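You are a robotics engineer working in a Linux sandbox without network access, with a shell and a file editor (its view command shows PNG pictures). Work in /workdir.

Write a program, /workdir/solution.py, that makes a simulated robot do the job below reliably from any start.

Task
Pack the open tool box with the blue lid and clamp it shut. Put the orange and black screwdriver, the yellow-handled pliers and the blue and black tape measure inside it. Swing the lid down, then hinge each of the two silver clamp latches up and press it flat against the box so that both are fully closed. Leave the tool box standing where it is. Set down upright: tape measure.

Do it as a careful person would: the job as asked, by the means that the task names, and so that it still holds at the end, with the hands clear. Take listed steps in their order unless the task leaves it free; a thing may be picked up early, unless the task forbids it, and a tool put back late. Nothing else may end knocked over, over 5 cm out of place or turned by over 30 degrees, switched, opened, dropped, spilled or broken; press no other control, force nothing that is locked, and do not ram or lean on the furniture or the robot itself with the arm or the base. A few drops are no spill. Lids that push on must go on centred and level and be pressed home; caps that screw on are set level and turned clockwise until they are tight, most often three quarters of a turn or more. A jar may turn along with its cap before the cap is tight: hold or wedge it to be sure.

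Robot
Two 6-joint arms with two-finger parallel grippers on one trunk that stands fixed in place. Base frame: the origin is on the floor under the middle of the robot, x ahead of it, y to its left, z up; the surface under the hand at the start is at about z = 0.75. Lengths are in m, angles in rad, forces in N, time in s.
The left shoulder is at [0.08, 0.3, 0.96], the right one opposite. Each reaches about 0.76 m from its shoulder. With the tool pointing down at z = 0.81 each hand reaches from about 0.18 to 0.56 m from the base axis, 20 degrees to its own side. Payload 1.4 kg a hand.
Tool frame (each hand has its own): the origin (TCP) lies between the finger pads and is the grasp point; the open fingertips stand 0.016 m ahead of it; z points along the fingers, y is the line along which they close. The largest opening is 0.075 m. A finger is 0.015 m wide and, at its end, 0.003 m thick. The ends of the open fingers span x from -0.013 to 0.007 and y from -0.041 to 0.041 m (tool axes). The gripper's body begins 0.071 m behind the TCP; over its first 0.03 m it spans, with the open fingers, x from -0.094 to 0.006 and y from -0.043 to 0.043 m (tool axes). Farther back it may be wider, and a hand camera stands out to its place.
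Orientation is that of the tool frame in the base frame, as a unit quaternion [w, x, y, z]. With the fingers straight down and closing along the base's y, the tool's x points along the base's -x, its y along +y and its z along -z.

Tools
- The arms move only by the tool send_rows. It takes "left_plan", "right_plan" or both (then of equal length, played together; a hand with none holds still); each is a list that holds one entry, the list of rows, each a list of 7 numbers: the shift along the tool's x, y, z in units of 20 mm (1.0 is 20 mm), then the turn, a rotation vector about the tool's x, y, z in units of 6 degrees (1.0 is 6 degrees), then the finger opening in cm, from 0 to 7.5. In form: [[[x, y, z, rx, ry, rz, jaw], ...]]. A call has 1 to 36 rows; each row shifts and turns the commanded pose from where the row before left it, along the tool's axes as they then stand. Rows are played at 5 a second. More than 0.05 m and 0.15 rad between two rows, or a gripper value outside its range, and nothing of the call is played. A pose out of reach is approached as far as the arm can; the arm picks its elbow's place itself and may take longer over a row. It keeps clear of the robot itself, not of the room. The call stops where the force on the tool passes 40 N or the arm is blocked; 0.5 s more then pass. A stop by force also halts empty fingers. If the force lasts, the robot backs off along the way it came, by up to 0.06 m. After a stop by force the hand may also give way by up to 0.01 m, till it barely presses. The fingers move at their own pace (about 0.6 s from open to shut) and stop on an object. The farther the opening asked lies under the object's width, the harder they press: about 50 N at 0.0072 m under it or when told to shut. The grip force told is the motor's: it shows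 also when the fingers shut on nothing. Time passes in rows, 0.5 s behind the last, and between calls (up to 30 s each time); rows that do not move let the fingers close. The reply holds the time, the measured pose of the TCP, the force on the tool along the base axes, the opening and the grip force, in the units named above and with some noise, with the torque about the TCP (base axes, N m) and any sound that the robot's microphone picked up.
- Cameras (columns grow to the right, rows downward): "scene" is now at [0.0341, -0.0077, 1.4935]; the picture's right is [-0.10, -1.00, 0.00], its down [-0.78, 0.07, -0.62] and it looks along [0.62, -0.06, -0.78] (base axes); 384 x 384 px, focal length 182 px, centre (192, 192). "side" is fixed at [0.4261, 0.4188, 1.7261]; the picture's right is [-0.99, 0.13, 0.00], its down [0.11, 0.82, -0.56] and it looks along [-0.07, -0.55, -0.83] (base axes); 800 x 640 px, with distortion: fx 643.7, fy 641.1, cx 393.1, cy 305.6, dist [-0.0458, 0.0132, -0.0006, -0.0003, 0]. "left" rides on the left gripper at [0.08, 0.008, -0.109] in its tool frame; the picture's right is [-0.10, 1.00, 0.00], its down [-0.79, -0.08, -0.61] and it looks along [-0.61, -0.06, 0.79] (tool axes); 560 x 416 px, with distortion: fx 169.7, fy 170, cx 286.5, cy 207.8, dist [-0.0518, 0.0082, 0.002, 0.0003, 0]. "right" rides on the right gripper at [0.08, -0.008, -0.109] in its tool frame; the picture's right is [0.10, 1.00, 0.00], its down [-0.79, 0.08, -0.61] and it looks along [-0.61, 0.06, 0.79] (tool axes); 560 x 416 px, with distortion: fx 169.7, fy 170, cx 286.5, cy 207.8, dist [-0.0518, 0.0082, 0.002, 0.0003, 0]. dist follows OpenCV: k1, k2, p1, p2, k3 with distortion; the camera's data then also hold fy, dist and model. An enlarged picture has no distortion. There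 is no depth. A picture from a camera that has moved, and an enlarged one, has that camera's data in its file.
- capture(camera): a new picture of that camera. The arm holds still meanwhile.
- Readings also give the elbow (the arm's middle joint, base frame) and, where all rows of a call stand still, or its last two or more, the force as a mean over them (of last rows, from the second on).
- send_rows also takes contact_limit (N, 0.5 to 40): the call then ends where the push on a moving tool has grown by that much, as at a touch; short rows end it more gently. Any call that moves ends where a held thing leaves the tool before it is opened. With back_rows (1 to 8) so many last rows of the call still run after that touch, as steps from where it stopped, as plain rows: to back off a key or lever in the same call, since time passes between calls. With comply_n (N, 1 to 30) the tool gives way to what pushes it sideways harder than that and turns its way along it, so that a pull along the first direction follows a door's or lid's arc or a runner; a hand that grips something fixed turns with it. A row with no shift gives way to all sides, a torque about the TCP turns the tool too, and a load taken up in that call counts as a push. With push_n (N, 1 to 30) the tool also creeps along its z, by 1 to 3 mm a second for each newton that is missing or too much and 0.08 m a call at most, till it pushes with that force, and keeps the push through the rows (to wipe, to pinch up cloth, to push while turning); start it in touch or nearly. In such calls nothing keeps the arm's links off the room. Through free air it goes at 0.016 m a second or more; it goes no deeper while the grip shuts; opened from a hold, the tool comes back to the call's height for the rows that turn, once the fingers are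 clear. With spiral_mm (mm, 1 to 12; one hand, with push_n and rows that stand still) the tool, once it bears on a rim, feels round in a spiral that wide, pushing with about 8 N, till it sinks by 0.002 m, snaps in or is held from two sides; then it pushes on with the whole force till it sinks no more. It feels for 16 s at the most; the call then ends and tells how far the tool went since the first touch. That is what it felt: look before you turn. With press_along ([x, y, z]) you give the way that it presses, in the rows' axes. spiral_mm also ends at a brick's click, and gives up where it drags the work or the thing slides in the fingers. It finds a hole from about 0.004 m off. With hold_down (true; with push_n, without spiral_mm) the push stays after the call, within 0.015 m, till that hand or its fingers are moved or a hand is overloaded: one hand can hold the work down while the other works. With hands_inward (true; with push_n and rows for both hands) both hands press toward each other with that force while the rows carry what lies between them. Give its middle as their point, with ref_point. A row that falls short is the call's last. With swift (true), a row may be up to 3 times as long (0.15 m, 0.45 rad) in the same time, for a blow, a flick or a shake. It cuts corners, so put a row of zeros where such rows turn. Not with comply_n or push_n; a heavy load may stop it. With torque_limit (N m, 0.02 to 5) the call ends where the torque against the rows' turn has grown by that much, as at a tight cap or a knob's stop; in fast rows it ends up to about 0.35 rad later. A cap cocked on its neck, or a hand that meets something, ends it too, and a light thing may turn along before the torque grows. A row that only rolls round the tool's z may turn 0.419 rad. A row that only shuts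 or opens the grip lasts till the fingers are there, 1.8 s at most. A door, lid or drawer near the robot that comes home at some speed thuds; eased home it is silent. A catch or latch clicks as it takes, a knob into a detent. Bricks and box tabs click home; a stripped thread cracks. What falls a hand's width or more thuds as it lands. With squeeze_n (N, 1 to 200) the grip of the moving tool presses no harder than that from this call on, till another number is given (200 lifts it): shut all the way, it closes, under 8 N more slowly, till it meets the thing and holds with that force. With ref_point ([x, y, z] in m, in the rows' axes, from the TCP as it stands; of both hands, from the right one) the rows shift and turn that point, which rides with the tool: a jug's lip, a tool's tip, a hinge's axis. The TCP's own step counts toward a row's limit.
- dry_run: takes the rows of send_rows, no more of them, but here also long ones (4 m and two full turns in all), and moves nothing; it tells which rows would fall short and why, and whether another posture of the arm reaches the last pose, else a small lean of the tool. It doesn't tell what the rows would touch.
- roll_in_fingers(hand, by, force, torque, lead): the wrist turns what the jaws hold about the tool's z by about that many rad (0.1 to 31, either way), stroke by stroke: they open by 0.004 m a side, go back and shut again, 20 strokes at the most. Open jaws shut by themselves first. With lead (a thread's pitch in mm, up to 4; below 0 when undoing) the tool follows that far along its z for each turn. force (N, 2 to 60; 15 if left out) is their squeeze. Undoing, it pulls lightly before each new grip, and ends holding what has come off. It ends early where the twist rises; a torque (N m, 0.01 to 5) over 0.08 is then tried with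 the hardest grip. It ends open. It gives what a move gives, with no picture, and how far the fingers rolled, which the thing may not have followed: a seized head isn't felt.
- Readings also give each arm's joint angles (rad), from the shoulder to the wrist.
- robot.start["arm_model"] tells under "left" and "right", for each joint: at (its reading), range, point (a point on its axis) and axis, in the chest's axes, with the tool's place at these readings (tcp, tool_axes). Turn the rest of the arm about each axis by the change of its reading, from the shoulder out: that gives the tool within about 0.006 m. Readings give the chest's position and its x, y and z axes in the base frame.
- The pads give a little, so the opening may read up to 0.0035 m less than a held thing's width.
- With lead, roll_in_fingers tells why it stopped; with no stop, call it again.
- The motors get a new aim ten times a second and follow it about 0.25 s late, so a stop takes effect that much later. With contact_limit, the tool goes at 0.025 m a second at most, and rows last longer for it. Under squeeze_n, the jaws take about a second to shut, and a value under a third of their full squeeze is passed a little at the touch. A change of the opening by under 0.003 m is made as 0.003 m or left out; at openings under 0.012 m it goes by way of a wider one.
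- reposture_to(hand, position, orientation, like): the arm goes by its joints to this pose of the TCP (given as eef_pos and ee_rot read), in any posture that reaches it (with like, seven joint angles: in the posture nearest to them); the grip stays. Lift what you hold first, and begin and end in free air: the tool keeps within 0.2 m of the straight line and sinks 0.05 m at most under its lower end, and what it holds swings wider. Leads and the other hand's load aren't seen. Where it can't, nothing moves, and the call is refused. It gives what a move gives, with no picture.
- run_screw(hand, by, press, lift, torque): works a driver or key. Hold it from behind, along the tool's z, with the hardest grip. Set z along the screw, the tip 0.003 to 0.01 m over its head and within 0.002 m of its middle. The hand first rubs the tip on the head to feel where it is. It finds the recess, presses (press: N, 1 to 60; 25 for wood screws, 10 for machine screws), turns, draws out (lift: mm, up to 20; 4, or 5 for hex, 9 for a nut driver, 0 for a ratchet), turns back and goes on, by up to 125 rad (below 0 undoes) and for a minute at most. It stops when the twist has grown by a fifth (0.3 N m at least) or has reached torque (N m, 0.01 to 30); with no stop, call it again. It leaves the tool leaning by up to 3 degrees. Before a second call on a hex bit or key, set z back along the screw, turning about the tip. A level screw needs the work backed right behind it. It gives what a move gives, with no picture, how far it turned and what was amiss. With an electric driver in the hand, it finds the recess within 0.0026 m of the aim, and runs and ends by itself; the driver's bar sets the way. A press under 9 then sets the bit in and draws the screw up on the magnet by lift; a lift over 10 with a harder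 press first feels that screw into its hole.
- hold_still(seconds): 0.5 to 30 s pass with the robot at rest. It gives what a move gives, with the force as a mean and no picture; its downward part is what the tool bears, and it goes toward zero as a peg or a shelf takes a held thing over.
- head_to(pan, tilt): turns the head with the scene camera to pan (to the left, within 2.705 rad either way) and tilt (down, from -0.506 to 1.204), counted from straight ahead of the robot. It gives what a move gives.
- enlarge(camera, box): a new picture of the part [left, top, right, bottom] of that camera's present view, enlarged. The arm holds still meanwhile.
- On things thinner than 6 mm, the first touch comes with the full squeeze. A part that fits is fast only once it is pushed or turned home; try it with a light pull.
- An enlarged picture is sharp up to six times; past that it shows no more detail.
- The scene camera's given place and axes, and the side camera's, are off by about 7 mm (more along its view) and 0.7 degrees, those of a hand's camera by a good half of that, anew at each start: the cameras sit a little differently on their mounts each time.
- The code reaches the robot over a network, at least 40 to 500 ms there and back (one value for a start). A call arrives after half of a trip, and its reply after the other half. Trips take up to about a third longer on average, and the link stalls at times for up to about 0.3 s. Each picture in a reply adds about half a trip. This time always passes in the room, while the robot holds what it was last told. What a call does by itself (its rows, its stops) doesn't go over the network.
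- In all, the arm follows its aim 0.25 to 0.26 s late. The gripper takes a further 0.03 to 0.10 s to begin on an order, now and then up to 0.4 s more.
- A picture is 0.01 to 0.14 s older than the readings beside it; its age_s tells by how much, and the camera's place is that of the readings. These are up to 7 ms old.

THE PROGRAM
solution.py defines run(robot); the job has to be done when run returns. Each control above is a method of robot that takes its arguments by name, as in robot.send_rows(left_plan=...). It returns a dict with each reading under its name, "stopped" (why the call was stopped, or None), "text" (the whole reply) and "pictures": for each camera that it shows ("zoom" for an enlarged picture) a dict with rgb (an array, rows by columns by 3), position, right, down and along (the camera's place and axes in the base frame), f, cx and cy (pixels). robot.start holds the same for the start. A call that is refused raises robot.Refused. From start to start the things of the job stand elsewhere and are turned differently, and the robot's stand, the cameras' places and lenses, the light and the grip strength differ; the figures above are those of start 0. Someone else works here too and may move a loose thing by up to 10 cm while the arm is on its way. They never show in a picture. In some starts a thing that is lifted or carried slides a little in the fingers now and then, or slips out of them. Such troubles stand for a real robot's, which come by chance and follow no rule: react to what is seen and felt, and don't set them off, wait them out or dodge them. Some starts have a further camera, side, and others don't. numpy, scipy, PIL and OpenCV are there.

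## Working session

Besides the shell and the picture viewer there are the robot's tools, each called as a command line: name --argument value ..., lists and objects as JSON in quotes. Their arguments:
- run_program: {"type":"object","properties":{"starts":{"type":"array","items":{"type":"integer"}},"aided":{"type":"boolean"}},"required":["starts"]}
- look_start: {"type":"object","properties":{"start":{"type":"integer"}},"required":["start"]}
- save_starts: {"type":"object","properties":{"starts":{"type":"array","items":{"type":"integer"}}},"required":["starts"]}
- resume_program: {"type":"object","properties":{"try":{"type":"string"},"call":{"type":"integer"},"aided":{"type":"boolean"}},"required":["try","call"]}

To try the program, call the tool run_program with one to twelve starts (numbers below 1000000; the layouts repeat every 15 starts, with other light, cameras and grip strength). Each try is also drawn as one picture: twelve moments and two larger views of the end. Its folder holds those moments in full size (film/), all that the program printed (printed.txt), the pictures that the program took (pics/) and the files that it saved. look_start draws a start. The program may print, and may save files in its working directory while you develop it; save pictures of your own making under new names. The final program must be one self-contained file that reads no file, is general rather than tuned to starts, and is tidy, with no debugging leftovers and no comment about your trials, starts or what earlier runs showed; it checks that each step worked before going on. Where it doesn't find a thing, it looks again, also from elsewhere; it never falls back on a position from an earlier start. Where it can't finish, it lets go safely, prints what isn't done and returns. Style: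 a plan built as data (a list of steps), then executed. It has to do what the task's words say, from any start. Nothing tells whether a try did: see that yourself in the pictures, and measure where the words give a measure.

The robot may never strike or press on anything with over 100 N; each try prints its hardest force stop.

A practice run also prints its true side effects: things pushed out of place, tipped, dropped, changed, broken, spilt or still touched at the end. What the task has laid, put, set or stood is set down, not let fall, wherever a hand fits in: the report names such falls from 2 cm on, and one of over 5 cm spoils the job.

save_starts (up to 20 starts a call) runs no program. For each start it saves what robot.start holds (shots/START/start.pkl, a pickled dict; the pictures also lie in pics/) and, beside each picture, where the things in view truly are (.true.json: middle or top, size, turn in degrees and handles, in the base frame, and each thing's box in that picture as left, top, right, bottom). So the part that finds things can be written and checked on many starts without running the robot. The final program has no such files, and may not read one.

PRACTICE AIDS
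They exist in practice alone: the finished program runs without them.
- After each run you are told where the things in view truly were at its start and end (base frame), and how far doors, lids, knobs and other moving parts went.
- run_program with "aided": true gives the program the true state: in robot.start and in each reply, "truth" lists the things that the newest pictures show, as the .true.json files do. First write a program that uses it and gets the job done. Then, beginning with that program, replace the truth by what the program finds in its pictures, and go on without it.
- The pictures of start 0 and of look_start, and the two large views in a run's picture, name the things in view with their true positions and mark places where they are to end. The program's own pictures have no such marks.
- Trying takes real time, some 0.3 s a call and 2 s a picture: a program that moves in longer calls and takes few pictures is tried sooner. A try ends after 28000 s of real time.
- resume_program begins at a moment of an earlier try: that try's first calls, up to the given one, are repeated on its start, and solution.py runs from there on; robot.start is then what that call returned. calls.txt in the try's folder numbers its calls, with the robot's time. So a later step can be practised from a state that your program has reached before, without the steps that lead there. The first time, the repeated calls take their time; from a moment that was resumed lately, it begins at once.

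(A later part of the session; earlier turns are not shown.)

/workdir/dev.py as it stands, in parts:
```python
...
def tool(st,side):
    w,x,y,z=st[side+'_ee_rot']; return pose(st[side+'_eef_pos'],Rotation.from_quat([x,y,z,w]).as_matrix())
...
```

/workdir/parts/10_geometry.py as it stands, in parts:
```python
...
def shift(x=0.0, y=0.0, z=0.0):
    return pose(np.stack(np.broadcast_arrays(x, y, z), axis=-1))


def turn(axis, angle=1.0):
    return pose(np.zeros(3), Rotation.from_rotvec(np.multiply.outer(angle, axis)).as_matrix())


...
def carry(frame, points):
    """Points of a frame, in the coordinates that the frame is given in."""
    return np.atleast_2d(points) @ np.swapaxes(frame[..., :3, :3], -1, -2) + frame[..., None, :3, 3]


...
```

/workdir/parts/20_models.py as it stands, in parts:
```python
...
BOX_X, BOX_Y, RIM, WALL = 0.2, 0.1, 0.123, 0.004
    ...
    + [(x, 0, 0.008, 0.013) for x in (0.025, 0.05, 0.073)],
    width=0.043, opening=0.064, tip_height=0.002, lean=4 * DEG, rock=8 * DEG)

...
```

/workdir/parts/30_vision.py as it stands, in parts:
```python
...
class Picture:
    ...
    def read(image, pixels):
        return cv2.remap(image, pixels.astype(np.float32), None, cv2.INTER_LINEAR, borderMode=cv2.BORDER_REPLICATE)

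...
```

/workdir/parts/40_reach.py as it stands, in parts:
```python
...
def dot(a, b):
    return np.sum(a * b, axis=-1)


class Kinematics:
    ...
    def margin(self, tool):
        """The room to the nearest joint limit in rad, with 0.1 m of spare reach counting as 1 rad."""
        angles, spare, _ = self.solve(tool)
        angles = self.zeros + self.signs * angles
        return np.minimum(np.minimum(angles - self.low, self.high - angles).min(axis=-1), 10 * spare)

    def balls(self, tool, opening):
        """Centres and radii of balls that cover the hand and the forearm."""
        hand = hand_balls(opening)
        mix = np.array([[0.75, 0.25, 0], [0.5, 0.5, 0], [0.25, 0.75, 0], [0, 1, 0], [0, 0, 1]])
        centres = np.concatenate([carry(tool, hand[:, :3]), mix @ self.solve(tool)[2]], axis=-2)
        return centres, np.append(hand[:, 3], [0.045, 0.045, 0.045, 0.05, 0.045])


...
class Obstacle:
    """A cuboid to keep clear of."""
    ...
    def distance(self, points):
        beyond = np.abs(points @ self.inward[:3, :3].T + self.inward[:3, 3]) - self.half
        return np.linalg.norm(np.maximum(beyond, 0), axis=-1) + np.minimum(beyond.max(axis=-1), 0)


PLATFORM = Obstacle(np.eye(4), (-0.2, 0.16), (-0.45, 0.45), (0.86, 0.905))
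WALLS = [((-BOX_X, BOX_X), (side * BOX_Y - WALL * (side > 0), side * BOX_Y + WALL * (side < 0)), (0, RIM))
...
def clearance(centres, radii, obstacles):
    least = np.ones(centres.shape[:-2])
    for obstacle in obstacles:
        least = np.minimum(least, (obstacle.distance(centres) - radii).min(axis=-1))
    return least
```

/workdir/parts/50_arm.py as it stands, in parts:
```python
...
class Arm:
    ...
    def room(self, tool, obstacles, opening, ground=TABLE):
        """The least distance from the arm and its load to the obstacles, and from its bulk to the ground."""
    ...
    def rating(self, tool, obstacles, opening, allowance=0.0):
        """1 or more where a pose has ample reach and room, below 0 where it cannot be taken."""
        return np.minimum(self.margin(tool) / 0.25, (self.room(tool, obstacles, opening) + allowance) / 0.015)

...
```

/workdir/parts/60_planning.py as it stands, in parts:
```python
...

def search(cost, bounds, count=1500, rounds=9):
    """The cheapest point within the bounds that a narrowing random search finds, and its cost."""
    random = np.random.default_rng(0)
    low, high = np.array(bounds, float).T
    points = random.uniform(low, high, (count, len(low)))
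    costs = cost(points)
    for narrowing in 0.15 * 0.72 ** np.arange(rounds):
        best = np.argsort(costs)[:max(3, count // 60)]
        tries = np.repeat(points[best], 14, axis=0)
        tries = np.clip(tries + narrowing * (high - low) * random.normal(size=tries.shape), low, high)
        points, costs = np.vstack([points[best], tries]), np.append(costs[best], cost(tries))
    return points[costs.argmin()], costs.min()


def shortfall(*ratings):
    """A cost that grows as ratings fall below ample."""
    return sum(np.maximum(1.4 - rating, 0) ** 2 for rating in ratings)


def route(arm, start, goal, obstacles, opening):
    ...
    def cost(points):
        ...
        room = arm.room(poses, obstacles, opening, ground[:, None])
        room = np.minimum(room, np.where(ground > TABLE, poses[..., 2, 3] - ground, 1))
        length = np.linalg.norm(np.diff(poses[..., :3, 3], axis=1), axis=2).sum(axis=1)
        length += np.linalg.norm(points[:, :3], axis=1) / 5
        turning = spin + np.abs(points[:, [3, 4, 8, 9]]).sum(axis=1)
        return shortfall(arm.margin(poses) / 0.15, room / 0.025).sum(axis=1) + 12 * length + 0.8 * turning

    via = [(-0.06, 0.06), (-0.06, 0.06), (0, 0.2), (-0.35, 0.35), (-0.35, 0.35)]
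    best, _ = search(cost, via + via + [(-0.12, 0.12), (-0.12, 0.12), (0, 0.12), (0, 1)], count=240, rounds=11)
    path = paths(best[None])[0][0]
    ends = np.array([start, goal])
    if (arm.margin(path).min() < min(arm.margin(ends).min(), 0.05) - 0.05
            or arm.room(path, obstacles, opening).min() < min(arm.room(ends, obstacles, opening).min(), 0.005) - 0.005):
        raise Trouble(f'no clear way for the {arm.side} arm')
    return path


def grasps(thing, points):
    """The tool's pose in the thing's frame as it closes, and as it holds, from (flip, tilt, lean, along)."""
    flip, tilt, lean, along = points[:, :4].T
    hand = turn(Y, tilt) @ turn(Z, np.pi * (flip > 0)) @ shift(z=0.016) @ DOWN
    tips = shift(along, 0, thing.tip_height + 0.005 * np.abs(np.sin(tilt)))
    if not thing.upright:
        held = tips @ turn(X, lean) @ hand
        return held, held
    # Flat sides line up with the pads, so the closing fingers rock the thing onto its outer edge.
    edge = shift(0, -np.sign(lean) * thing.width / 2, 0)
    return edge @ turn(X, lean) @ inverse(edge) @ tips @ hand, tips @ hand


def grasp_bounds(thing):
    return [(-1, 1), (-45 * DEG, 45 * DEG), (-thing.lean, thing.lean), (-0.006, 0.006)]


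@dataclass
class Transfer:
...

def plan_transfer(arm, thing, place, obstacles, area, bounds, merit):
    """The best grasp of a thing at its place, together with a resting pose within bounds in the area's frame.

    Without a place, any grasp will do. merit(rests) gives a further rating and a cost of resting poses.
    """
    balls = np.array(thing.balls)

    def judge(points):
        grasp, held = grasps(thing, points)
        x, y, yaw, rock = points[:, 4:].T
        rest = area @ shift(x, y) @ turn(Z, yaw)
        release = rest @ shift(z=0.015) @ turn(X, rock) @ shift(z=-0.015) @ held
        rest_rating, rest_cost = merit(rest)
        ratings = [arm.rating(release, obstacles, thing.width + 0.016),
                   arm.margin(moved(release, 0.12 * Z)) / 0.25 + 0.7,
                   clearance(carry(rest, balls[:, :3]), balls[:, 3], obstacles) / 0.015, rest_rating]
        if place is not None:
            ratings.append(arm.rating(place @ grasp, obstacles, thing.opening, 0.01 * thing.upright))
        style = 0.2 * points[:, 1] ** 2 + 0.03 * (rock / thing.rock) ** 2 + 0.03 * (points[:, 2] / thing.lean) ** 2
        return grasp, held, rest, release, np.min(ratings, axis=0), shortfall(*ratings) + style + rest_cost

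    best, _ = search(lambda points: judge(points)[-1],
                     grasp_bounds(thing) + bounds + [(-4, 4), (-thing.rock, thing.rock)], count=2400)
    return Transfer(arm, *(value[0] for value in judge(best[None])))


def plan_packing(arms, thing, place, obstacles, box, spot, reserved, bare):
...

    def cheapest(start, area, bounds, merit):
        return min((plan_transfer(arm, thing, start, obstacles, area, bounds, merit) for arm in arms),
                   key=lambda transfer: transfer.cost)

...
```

```bash
cd /workdir && python3 - <<'E'
p='/workdir/parts/40_reach.py'; s=open(p).read()
s=s.replace("PLATFORM = Obstacle(np.eye(4), (-0.2, 0.16), (-0.45, 0.45), (0.86, 0.905))","PLATFORM = Obstacle(np.eye(4), (-0.07, 0.18), (-0.42, 0.42), (0.815, 0.89))")
s=s.replace('''        beyond = np.abs(points @ self.inward[:3, :3].T + self.inward[:3, 3]) - self.half
        return np.linalg.norm(np.maximum(beyond, 0), axis=-1) + np.minimum(beyond.max(axis=-1), 0)''','''        beyond = np.abs(self.inward[:3, :3] @ points.reshape(-1, 3).T + self.inward[:3, 3:]) - self.half[:, None]
        distance = np.sqrt(np.sum(np.maximum(beyond, 0) ** 2, axis=0)) + np.minimum(beyond.max(axis=0), 0)
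        return distance.reshape(points.shape[:-1])''')
open(p,'w').write(s)
p='/workdir/parts/50_arm.py'; s=open(p).read()
s=s.replace('''        return np.minimum(self.margin(tool) / 0.25, (self.room(tool, obstacles, opening) + allowance) / 0.015)''','''        rating = self.margin(tool) / 0.25
        near = rating > -0.5
        rating[near] = np.minimum(rating[near], (self.room(tool[near], obstacles, opening) + allowance) / 0.015)
        return rating''')
open(p,'w').write(s)
p='/workdir/parts/20_models.py'; s=open(p).read()
s=s.replace("lean=4 * DEG, rock=8 * DEG","lean=5 * DEG, rock=14 * DEG")
open(p,'w').write(s)
p='/workdir/parts/60_planning.py'; s=open(p).read()
i=s.index('def search'); j=s.index('def shortfall')
s=s[:i]+'''def search(cost, bounds, count, climbers):
    """The cheapest point within the bounds that ever fewer climbers, with ever shorter steps, find."""
    random = np.random.default_rng(0)
    low, high = np.array(bounds, float).T
    points = random.uniform(low, high, (count, len(low)))
    costs = cost(points)
    for stride, keep in zip(np.geomspace(0.15, 0.008, 14), np.geomspace(climbers, 2, 14).astype(int)):
        points = points[np.argsort(costs)[:keep], None]
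        steps = random.normal(size=(keep, max(12, 3 * climbers // keep), len(low)))
        steps[:, 0] = 0
        tries = np.clip(points + stride * (high - low) * steps, low, high)
        costs = cost(tries.reshape(-1, len(low))).reshape(keep, -1)
        points, costs = tries[np.arange(keep), costs.argmin(axis=1)], costs.min(axis=1)
    return points[costs.argmin()]


'''+s[j:]
s=s.replace("best, _ = search(cost, via + via + [(-0.12, 0.12), (-0.12, 0.12), (0, 0.12), (0, 1)], count=240, rounds=11)","best = search(cost, via + via + [(-0.12, 0.12), (-0.12, 0.12), (0, 0.12), (0, 1)], count=300, climbers=12)")
s=s.replace('''    best, _ = search(lambda points: judge(points)[-1],
                     grasp_bounds(thing) + bounds + [(-4, 4), (-thing.rock, thing.rock)], count=2400)''','''    limits = [(flip, flip), (-45 * DEG, 45 * DEG), (-thing.lean, thing.lean), (-0.006, 0.006),
              *bounds, (-4, 4), (-thing.rock, thing.rock)]
    best = search(lambda points: judge(points)[-1], limits, count=3000, climbers=50)''')
s=s.replace('''def grasp_bounds(thing):
    return [(-1, 1), (-45 * DEG, 45 * DEG), (-thing.lean, thing.lean), (-0.006, 0.006)]


''','')
s=s.replace("def plan_transfer(arm, thing,","def plan_transfer(arm, flip, thing,").replace("turn(Z, np.pi * (flip > 0))","turn(Z, flip)")
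i=s.index('    def cheapest(')
s=s[:i]+'''    def options(start, area, bounds, merit):
        return sorted((plan_transfer(arm, flip, thing, start, obstacles, area, bounds, merit)
                       for arm in arms for flip in (0, np.pi)), key=lambda transfer: transfer.cost)

    def in_box(rest):
        centres = carry(rest, balls[:, :3])
        off_spot = centres.mean(axis=1) - carry(box, [*spot, 0])
        return 1 + clearance(centres, balls[:, 3], reserved) / 0.03, 40 * dot(off_spot[:, :2], off_spot[:, :2])

    floor, inside = box @ shift(z=WALL), [(-BOX_X, BOX_X), (-BOX_Y, BOX_Y)]
    direct = options(place, floor, inside, in_box)[0]
    if direct.rating > 0.7:
        return direct
    sequels = options(None, floor, inside, in_box)

    def on_table(rest):
        rating = np.max([np.minimum(sequel.rating, sequel.arm.rating(rest @ sequel.grasp, obstacles, thing.opening))
                         for sequel in sequels], axis=0)
        return np.minimum(rating, 2 - 8 * (1 - bare(carry(rest, balls[:, :3] * [1.2, 2, 0]))).mean(axis=1)), 0

    staged = options(place, box, [(-0.26, 0.12), (-0.32, -0.13)], on_table)[0]
    return staged if staged.rating > direct.rating + 0.15 else direct
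'''
open(p,'w').write(s)
E
export OMP_NUM_THREADS=1 OPENBLAS_NUM_THREADS=1; (python3 t.py 0 1 3 > v/o1.txt 2>&1 &  python3 t.py 5 6 > v/o2.txt 2>&1; wait); cat v/o1.txt v/o2.txt
```

```text
0 screwdriver left rating 0.82 cost 0.36 tool z in thing [ 0.16  0.1  -0.98] rest [-0.259 -0.171] -39 1.8s
      in margin 0.36 room 0.013 top 1.00 len 0.60      carry margin 0.44 room 0.013 top 0.89 len 0.27      out margin 0.38 room 0.026 top 1.00 len 0.52 0.8s
0 screwdriver right rating 1.36 cost 0.06 tool z in thing [-0.28 -0.16 -0.95] rest [0.108 0.047] 174 0.4s
      in margin 0.27 room 0.020 top 1.00 len 0.32      carry margin 0.51 room 0.025 top 0.96 len 0.56      out margin 0.38 room 0.030 top 1.00 len 0.35 0.8s
0 pliers left rating 1.13 cost 0.15 tool z in thing [-0.06  0.09 -0.99] rest [-0.26  -0.148] 131 1.7s
      in margin 0.34 room 0.014 top 1.00 len 0.34      carry margin 0.42 room 0.021 top 0.95 len 0.54      out margin 0.34 room 0.020 top 1.00 len 0.52 0.8s
0 pliers right rating 1.36 cost 0.06 tool z in thing [-0.38 -0.01 -0.92] rest [ 0.021 -0.015] 164 0.4s
      in margin 0.24 room 0.024 top 1.00 len 0.38      carry margin 0.22 room 0.025 top 0.94 len 0.50      out margin 0.35 room 0.022 top 1.00 len 0.33 0.8s
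0 tape measure right rating 1.00 cost 0.19 tool z in thing [-0.09  0.34 -0.94] rest [-0.134 -0.012] 173 0.5s
      in margin 0.38 room 0.005 top 1.00 len 0.45      carry margin 0.26 room 0.022 top 0.97 len 0.38      out margin 0.38 room 0.033 top 1.00 len 0.30 0.8s
1 screwdriver right rating 1.16 cost 0.25 tool z in thing [-0.71 -0.12 -0.7 ] rest [0.089 0.047] -163 0.5s
      in margin 0.40 room 0.010 top 1.00 len 0.41      carry margin 0.35 room 0.014 top 0.95 len 0.57      out margin 0.38 room 0.032 top 1.00 len 0.43 0.9s
1 pliers left rating 0.45 cost 1.02 tool z in thing [-0.09  0.09 -0.99] rest [-0.26  -0.208] 154 1.6s
      in margin 0.23 room 0.014 top 1.00 len 0.31      carry margin 0.39 room 0.025 top 0.92 len 0.54      out margin 0.36 room 0.034 top 1.00 len 0.45 0.8s
1 pliers right rating 0.52 cost 0.83 tool z in thing [ 0.48  0.01 -0.88] rest [-0.024 -0.293] 142 1.7s
      in margin 0.28 room 0.033 top 1.00 len 0.36      carry margin 0.38 room 0.041 top 0.86 len 0.29      out margin 0.22 room 0.087 top 1.00 len 0.19 0.8s
1 pliers right rating 0.46 cost 1.03 tool z in thing [-0.26 -0.01 -0.97] rest [ 0.039 -0.026] -180 1.8s
      in margin 0.38 room 0.028 top 1.00 len 0.21      carry margin 0.14 room 0.009 top 0.94 len 0.50      out margin 0.16 room 0.017 top 1.00 len 0.46 0.7s
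1 tape measure right rating 0.99 cost 0.26 tool z in thing [-0.26  0.33 -0.91] rest [-0.116 -0.034] -95 0.4s
      in margin 0.18 room 0.005 top 1.00 len 0.54      carry margin 0.26 room 0.022 top 0.97 len 0.36      out margin 0.38 room 0.034 top 1.01 len 0.37 0.8s
3 screwdriver right rating 1.18 cost 0.42 tool z in thing [-0.68 -0.1  -0.73] rest [0.038 0.049] -179 0.4s
      in margin 0.36 room 0.027 top 1.00 len 0.40      carry margin 0.28 room 0.021 top 0.93 len 0.50      out margin 0.31 room 0.028 top 1.01 len 0.48 0.8s
3 pliers left rating 0.70 cost 0.75 tool z in thing [-0.24  0.08 -0.97] rest [-0.221 -0.247] 129 1.6s
      in margin 0.18 room 0.007 top 1.00 len 0.33      carry margin 0.32 room 0.018 top 0.92 len 0.60      out margin 0.38 room 0.051 top 1.00 len 0.46 0.8s
3 pliers left rating 0.80 cost 1.00 tool z in thing [-0.71  0.02 -0.71] rest [ 0.002 -0.024] -178 0.4s
      in margin 0.39 room 0.043 top 1.00 len 0.47      carry margin 0.19 room 0.012 top 0.96 len 0.54      out margin 0.20 room 0.017 top 1.01 len 0.60 0.7s
3 tape measure left rating 0.94 cost 0.66 tool z in thing [-0.38  0.32 -0.87] rest [-0.133  0.004] -177 0.4s
      in margin 0.32 room 0.005 top 1.00 len 0.29      carry margin 0.41 room 0.020 top 0.97 len 0.38      out margin 0.33 room 0.033 top 1.00 len 0.38 0.8s
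5 screwdriver right rating 1.37 cost 0.17 tool z in thing [-0.67 -0.1  -0.74] rest [0.092 0.04 ] 180 0.5s
      in margin 0.40 room 0.031 top 1.00 len 0.34      carry margin 0.34 room 0.020 top 0.95 len 0.55      out margin 0.38 room 0.032 top 1.00 len 0.43 0.8s
5 pliers left rating 0.64 cost 0.84 tool z in thing [-0.27  0.08 -0.96] rest [-0.256 -0.188] 131 1.6s
      in margin 0.11 room 0.001 top 1.00 len 0.40      carry margin 0.21 room 0.015 top 0.87 len 0.54      out margin 0.37 room 0.030 top 1.00 len 0.46 0.8s
5 pliers right rating 0.91 cost 0.31 tool z in thing [-0.38  0.02 -0.93] rest [ 0.011 -0.019] 175 0.4s
      in margin 0.34 room 0.036 top 1.00 len 0.35      carry margin 0.23 room 0.015 top 0.94 len 0.49      out margin 0.22 room 0.019 top 1.00 len 0.44 0.8s
5 tape measure right rating 0.97 cost 0.34 tool z in thing [-0.28  0.33 -0.9 ] rest [-0.123 -0.032] -89 0.4s
      in margin 0.37 room 0.005 top 1.00 len 0.50      carry margin 0.40 room 0.024 top 0.96 len 0.38      out margin 0.38 room 0.031 top 1.00 len 0.35 0.8s
6 screwdriver left rating -0.50 cost 4.38 tool z in thing [-0.66 -0.04 -0.75] rest [0.004 0.003] 158 1.8s
      in margin -0.15 room -0.050 top 1.01 len 0.58      carry no clear way for the left arm      out margin 0.20 room 0.017 top 1.00 len 0.62 0.8s
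6 pliers right rating -0.14 cost 3.87 tool z in thing [-0.49  0.07 -0.87] rest [0.097 0.031] 176 1.8s
      in margin -0.07 room -0.009 top 1.01 len 0.67      carry margin 0.09 room 0.004 top 0.97 len 0.76      out margin 0.38 room 0.029 top 1.00 len 0.32 0.8s
6 tape measure right rating 1.00 cost 0.19 tool z in thing [-0.09  0.34 -0.94] rest [-0.135 -0.011] 179 0.5s
      in margin 0.38 room 0.005 top 1.00 len 0.49      carry margin 0.24 room 0.021 top 0.97 len 0.38      out margin 0.33 room 0.032 top 1.00 len 0.32 0.8s
```

```bash
cd /workdir; ls; wc -l parts/*; cat parts/10_geometry.py parts/20_models.py
```

```text
brief.py
dev.py
mont.py
ov.py
parts
pics
rect.py
runs
shots
show_truth.py
solution.py
src
start0
t.py
t2.py
t3.py
tile.py
v
  141 parts/10_geometry.py
  101 parts/20_models.py
  173 parts/30_vision.py
  117 parts/40_reach.py
  130 parts/50_arm.py
  143 parts/60_planning.py
  805 total
from dataclasses import dataclass

import cv2
import numpy as np
from scipy.spatial import ConvexHull
from scipy.spatial.transform import Rotation

X, Y, Z = np.eye(3)
DEG = np.pi / 180


# ---------------------------------------------------------------------------------------------
# Geometry. A pose is a 4 x 4 matrix; most helpers also take stacks of poses.
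# ---------------------------------------------------------------------------------------------

def unit(v):
    return v / np.linalg.norm(v, axis=-1, keepdims=True)


def wrap(angle):
    return (angle + np.pi) % (2 * np.pi) - np.pi


def pose(position, axes=np.eye(3)):
    position, axes = np.asarray(position, float), np.asarray(axes, float)
    result = np.zeros(np.broadcast_shapes(position.shape[:-1], axes.shape[:-2]) + (4, 4))
    result[..., :3, :3], result[..., :3, 3], result[..., 3, 3] = axes, position, 1
    return result


def shift(x=0.0, y=0.0, z=0.0):
    return pose(np.stack(np.broadcast_arrays(x, y, z), axis=-1))


def turn(axis, angle=1.0):
    return pose(np.zeros(3), Rotation.from_rotvec(np.multiply.outer(angle, axis)).as_matrix())


def facing(position, z, x):
    """The pose whose z axis is z and whose x axis comes closest to x."""
    z = unit(z)
    y = unit(np.cross(z, x))
    return pose(position, np.column_stack([np.cross(y, z), y, z]))


def inverse(frame):
    axes = np.swapaxes(frame[..., :3, :3], -1, -2)
    return pose(-(axes @ frame[..., :3, 3:])[..., 0], axes)


def carry(frame, points):
    """Points of a frame, in the coordinates that the frame is given in."""
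    return np.atleast_2d(points) @ np.swapaxes(frame[..., :3, :3], -1, -2) + frame[..., None, :3, 3]


def moved(frame, by):
    return pose(by) @ frame


def difference(start, end):
    """The shift and the rotation vector that lead from one pose to the other."""
    by, axes = end[..., :3, 3] - start[..., :3, 3], end[..., :3, :3] @ np.swapaxes(start[..., :3, :3], -1, -2)
    return by, Rotation.from_matrix(axes.reshape(-1, 3, 3)).as_rotvec().reshape(by.shape)


def nudged(frame, by, spin):
    """The pose shifted, and turned about its own origin."""
    spin = np.asarray(spin, float)
    axes = Rotation.from_rotvec(spin.reshape(-1, 3)).as_matrix().reshape(spin.shape + (3,))
    return pose(frame[..., :3, 3] + by, axes @ frame[..., :3, :3])


def between(start, end, step, angle):
    """Evenly spaced poses after start up to end, at most a step and an angle apart."""
    by, spin = difference(start, end)
    count = max(1, int(np.ceil(max(np.linalg.norm(by) / step, np.linalg.norm(spin) / angle))))
    share = np.arange(1, count + 1)[:, None] / count
    return nudged(start, share * by, share * spin)


def heading(frame):
    return np.arctan2(frame[..., 1, 0], frame[..., 0, 0])


class Solid:
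    """A convex part of one colour. Without a colour it only hides what lies behind it."""

    def __init__(self, corners, colour=None):
        hull = ConvexHull(corners)
        self.corners, self.colour, self.planes = hull.points[hull.vertices], colour, hull.equations
        edges = [(*np.delete(hull.simplices[face], k), face, other)
                 for face, others in enumerate(hull.neighbors) for k, other in enumerate(others)
                 if other > face and self.planes[face, :3] @ self.planes[other, :3] < 0.99999]
        self.edge_ends = hull.points[np.array(edges)[:, :2]]
        self.edge_faces = np.array(edges)[:, 2:]
        self.planes_once = self.planes[np.unique(self.planes.round(6), axis=0, return_index=True)[1]]

    def placed(self, frame):
        return Solid(carry(frame, self.corners), self.colour)

    def outline(self, eye, spacing):
        """Points on the outline as seen from the eye, a given angle apart, with their edges' ways."""
        front = self.planes @ np.append(eye, 1) > 0
        ends = self.edge_ends[front[self.edge_faces[:, 0]] != front[self.edge_faces[:, 1]]]
        rays = unit(ends - eye)
        spans = np.linalg.norm(rays[:, 1] - rays[:, 0], axis=1)
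        marks = np.arange(spacing / 2, spans.sum(), spacing)
        edge = np.searchsorted(spans.cumsum(), marks)
        share = (spans.cumsum()[edge] - marks) / spans[edge]
        first, way = ends[edge, 0], ends[edge, 1] - ends[edge, 0]
        outward = np.cross(first - eye, way)
        side = np.sign(np.sum(outward * (first - self.corners.mean(axis=0)), axis=1, keepdims=True))
        return first + share[:, None] * way, unit(way) * side

    def entry(self, eye, points):
        """Where the rays from the eye through the points enter the solid (1 at the point itself)."""
        height = self.planes_once @ np.append(eye, 1)
        rate = (points - eye) @ self.planes_once[:, :3].T + 1e-12
        crossing = -height / rate
        enter = np.where(rate < 0, crossing, -np.inf).max(axis=1)
        leave = np.where(rate > 0, crossing, np.inf).min(axis=1)
        return np.where((enter < leave) & (leave > 0), enter, np.inf)


def block(xs, ys, zs, colour=None):
    return Solid([(x, y, z) for x in xs for y in ys for z in zs], colour)


def rod(sections, colour=None):
    """A round part along x, from sections (x, y, z, radius)."""
    around = np.linspace(0, 2 * np.pi, 12, endpoint=False)
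    return Solid([(x, y + r * np.cos(a), z + r * np.sin(a)) for x, y, z, r in sections for a in around], colour)


def slab(profile, ys, colour=None):
    """A profile of points (x, z) drawn out along y."""
    return Solid([(x, y, z) for x, z in profile for y in ys], colour)


def arc(x, z, radius, first=0, last=360):
    return [(x + radius * np.cos(a), z + radius * np.sin(a)) for a in np.arange(first, last + 1, 20) * DEG]


# ---------------------------------------------------------------------------------------------
# Shapes. Each thing has its origin on the surface that it rests on, x along it and z up.
# ---------------------------------------------------------------------------------------------

TABLE = 0.75

# The tool box: x along it, y from the latches to the hinge.
BOX_X, BOX_Y, RIM, WALL = 0.2, 0.1, 0.123, 0.004
LID_THICK, LID_OPEN = 0.052, 105 * DEG
LATCH_X, LATCH_OPEN = 0.112, 90 * DEG


def lid_frame(angle):
    """On the hinge; the lid lies along -y, and z points out of its top."""
    return shift(0, 0.102, 0.124) @ turn(-X, angle)


def latch_frame(side, angle):
    """On a latch's pin; the latch lies along z, and y points to its inner face."""
    return shift(side * LATCH_X, -0.105, 0.091) @ turn(X, angle)


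BODY = block((-BOX_X, BOX_X), (-BOX_Y, BOX_Y), (0, RIM), 'dark')
LID = block((-BOX_X, BOX_X), (-0.202, -0.002), (0, LID_THICK), 'blue')
LATCH = block((-0.02, 0.02), (-0.011, -0.008), (0.004, 0.05), 'light')


def tool_box(lid, latches):
    return [BODY, LID.placed(lid_frame(lid))] + [LATCH.placed(latch_frame(side, angle))
                                                  for side, angle in zip((-1, 1), latches)]


@dataclass(frozen=True, eq=False)
class Thing:
    """A thing to pack. It is gripped across y, near its origin."""
    name: str
    solids: list
    mark: tuple         # the colour that gives it away, and the middle of that colour
    balls: list         # (x, y, z, radius) of balls that cover it
    width: float        # between the closed fingers
    opening: float      # of the fingers, on the way in
    tip_height: float   # of the fingertips when they grip
    lean: float         # how far the hand may lean sideways when it grips
    rock: float         # how far the thing may lean sideways when it is set down
    upright: bool = False


SCREWDRIVER = Thing(
    'screwdriver',
    [rod([(x, 0, 0.0155, radius) for x, radius in sections], colour) for colour, sections in (
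        ('orange', [(-0.051, 0.007), (-0.048, 0.013), (-0.042, 0.016), (-0.034, 0.0163)]),
        ('dark', [(-0.034, 0.0163), (0.002, 0.0163), (0.027, 0.0128)]),
        ('orange', [(0.027, 0.0125), (0.045, 0.013), (0.051, 0.009)]),
        (None, [(0.051, 0.003), (0.152, 0.003)]))],
    mark=('orange', (0, 0, 0.016)),
    balls=[(x, 0, 0.0155, 0.017) for x in (-0.035, -0.01, 0.015, 0.038)]
    + [(x, 0, 0.0155, 0.007) for x in (0.065, 0.085, 0.105, 0.125, 0.146)],
    width=0.031, opening=0.06, tip_height=0.004, lean=12 * DEG, rock=25 * DEG)

PLIERS = Thing(
    'pliers',
    [rod([(x, side * y, 0.008, radius) for x, y, radius in sections], 'yellow')
     for side in (-1, 1) for sections in (
        [(-0.088, 0.0195, 0.005), (-0.084, 0.0195, 0.0065), (-0.04, 0.0195, 0.0068)],
        [(-0.04, 0.0195, 0.0068), (-0.005, 0.015, 0.007), (0.012, 0.0125, 0.0075)])]
    + [block((0.014, 0.085), (-0.012, 0.012), (0.002, 0.013))],
    mark=('yellow', (-0.038, 0, 0.008)),
    balls=[(x, y, 0.008, 0.009) for x in (-0.08, -0.06, -0.04, -0.02, 0) for y in (-0.017, 0.017)]
    + [(x, 0, 0.008, 0.013) for x in (0.025, 0.05, 0.073)],
    width=0.043, opening=0.064, tip_height=0.002, lean=5 * DEG, rock=14 * DEG)

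TAPE = Thing(
    'tape measure',
    [slab([(-0.035, 0), (0.035, 0), (0.036, 0.02), *arc(0, 0.033, 0.034, 0, 180)], (-0.016, 0.016), 'dark'),
     slab(arc(0, 0.033, 0.0265), (-0.0185, -0.016), 'azure'),
     slab(arc(0, 0.033, 0.0265), (0.016, 0.0185), 'azure'),
     block((-0.008, 0.008), (-0.008, 0.008), (0.034, 0.038), 'azure').placed(shift(z=0.033) @ turn(Y, 36 * DEG))],
    mark=('azure', (0, 0, 0.04)),
    balls=[(x, 0, z, 0.022) for x in (-0.018, 0.018) for z in (0.016, 0.044)],
    width=0.033, opening=0.075, tip_height=0.034, lean=20 * DEG, rock=4 * DEG, upright=True)

THINGS = (SCREWDRIVER, PLIERS, TAPE)


def fingers(opening):
    """The two fingers in the tool frame: wedges, straight on the camera's side and slanted on the other."""
    shape = [(0.006, 0, 0.016), (-0.006, 0, 0.016), (0.006, 0.002, 0.016), (-0.006, 0.002, 0.016),
             (0.006, 0, -0.039), (0.006, 0.022, -0.039), (-0.055, 0, -0.039), (-0.055, 0.022, -0.039)]
    return [Solid([(x, side * (opening / 2 + y), z) for x, y, z in shape], 'dark') for side in (-1, 1)]


def hand_screens(tool, opening):
    """What a hand hides from its own camera, with a little to spare."""
    parts = [Solid([(x, side * (opening / 2 + y), z) for y, z, xs in (
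        (-0.003, 0.02, (0.009, -0.008)), (0.006, 0.02, (0.009, -0.008)),
        (-0.003, -0.066, (0.009, -0.09)), (0.034, -0.06, (0.009, -0.09))) for x in xs]) for side in (-1, 1)]
    parts += [block((-0.095, 0.004), (-0.048, 0.048), (-0.105, -0.052)),
              block((-0.076, -0.012), (-0.032, 0.032), (-0.22, -0.1))]
    return [part.placed(tool) for part in parts]
```

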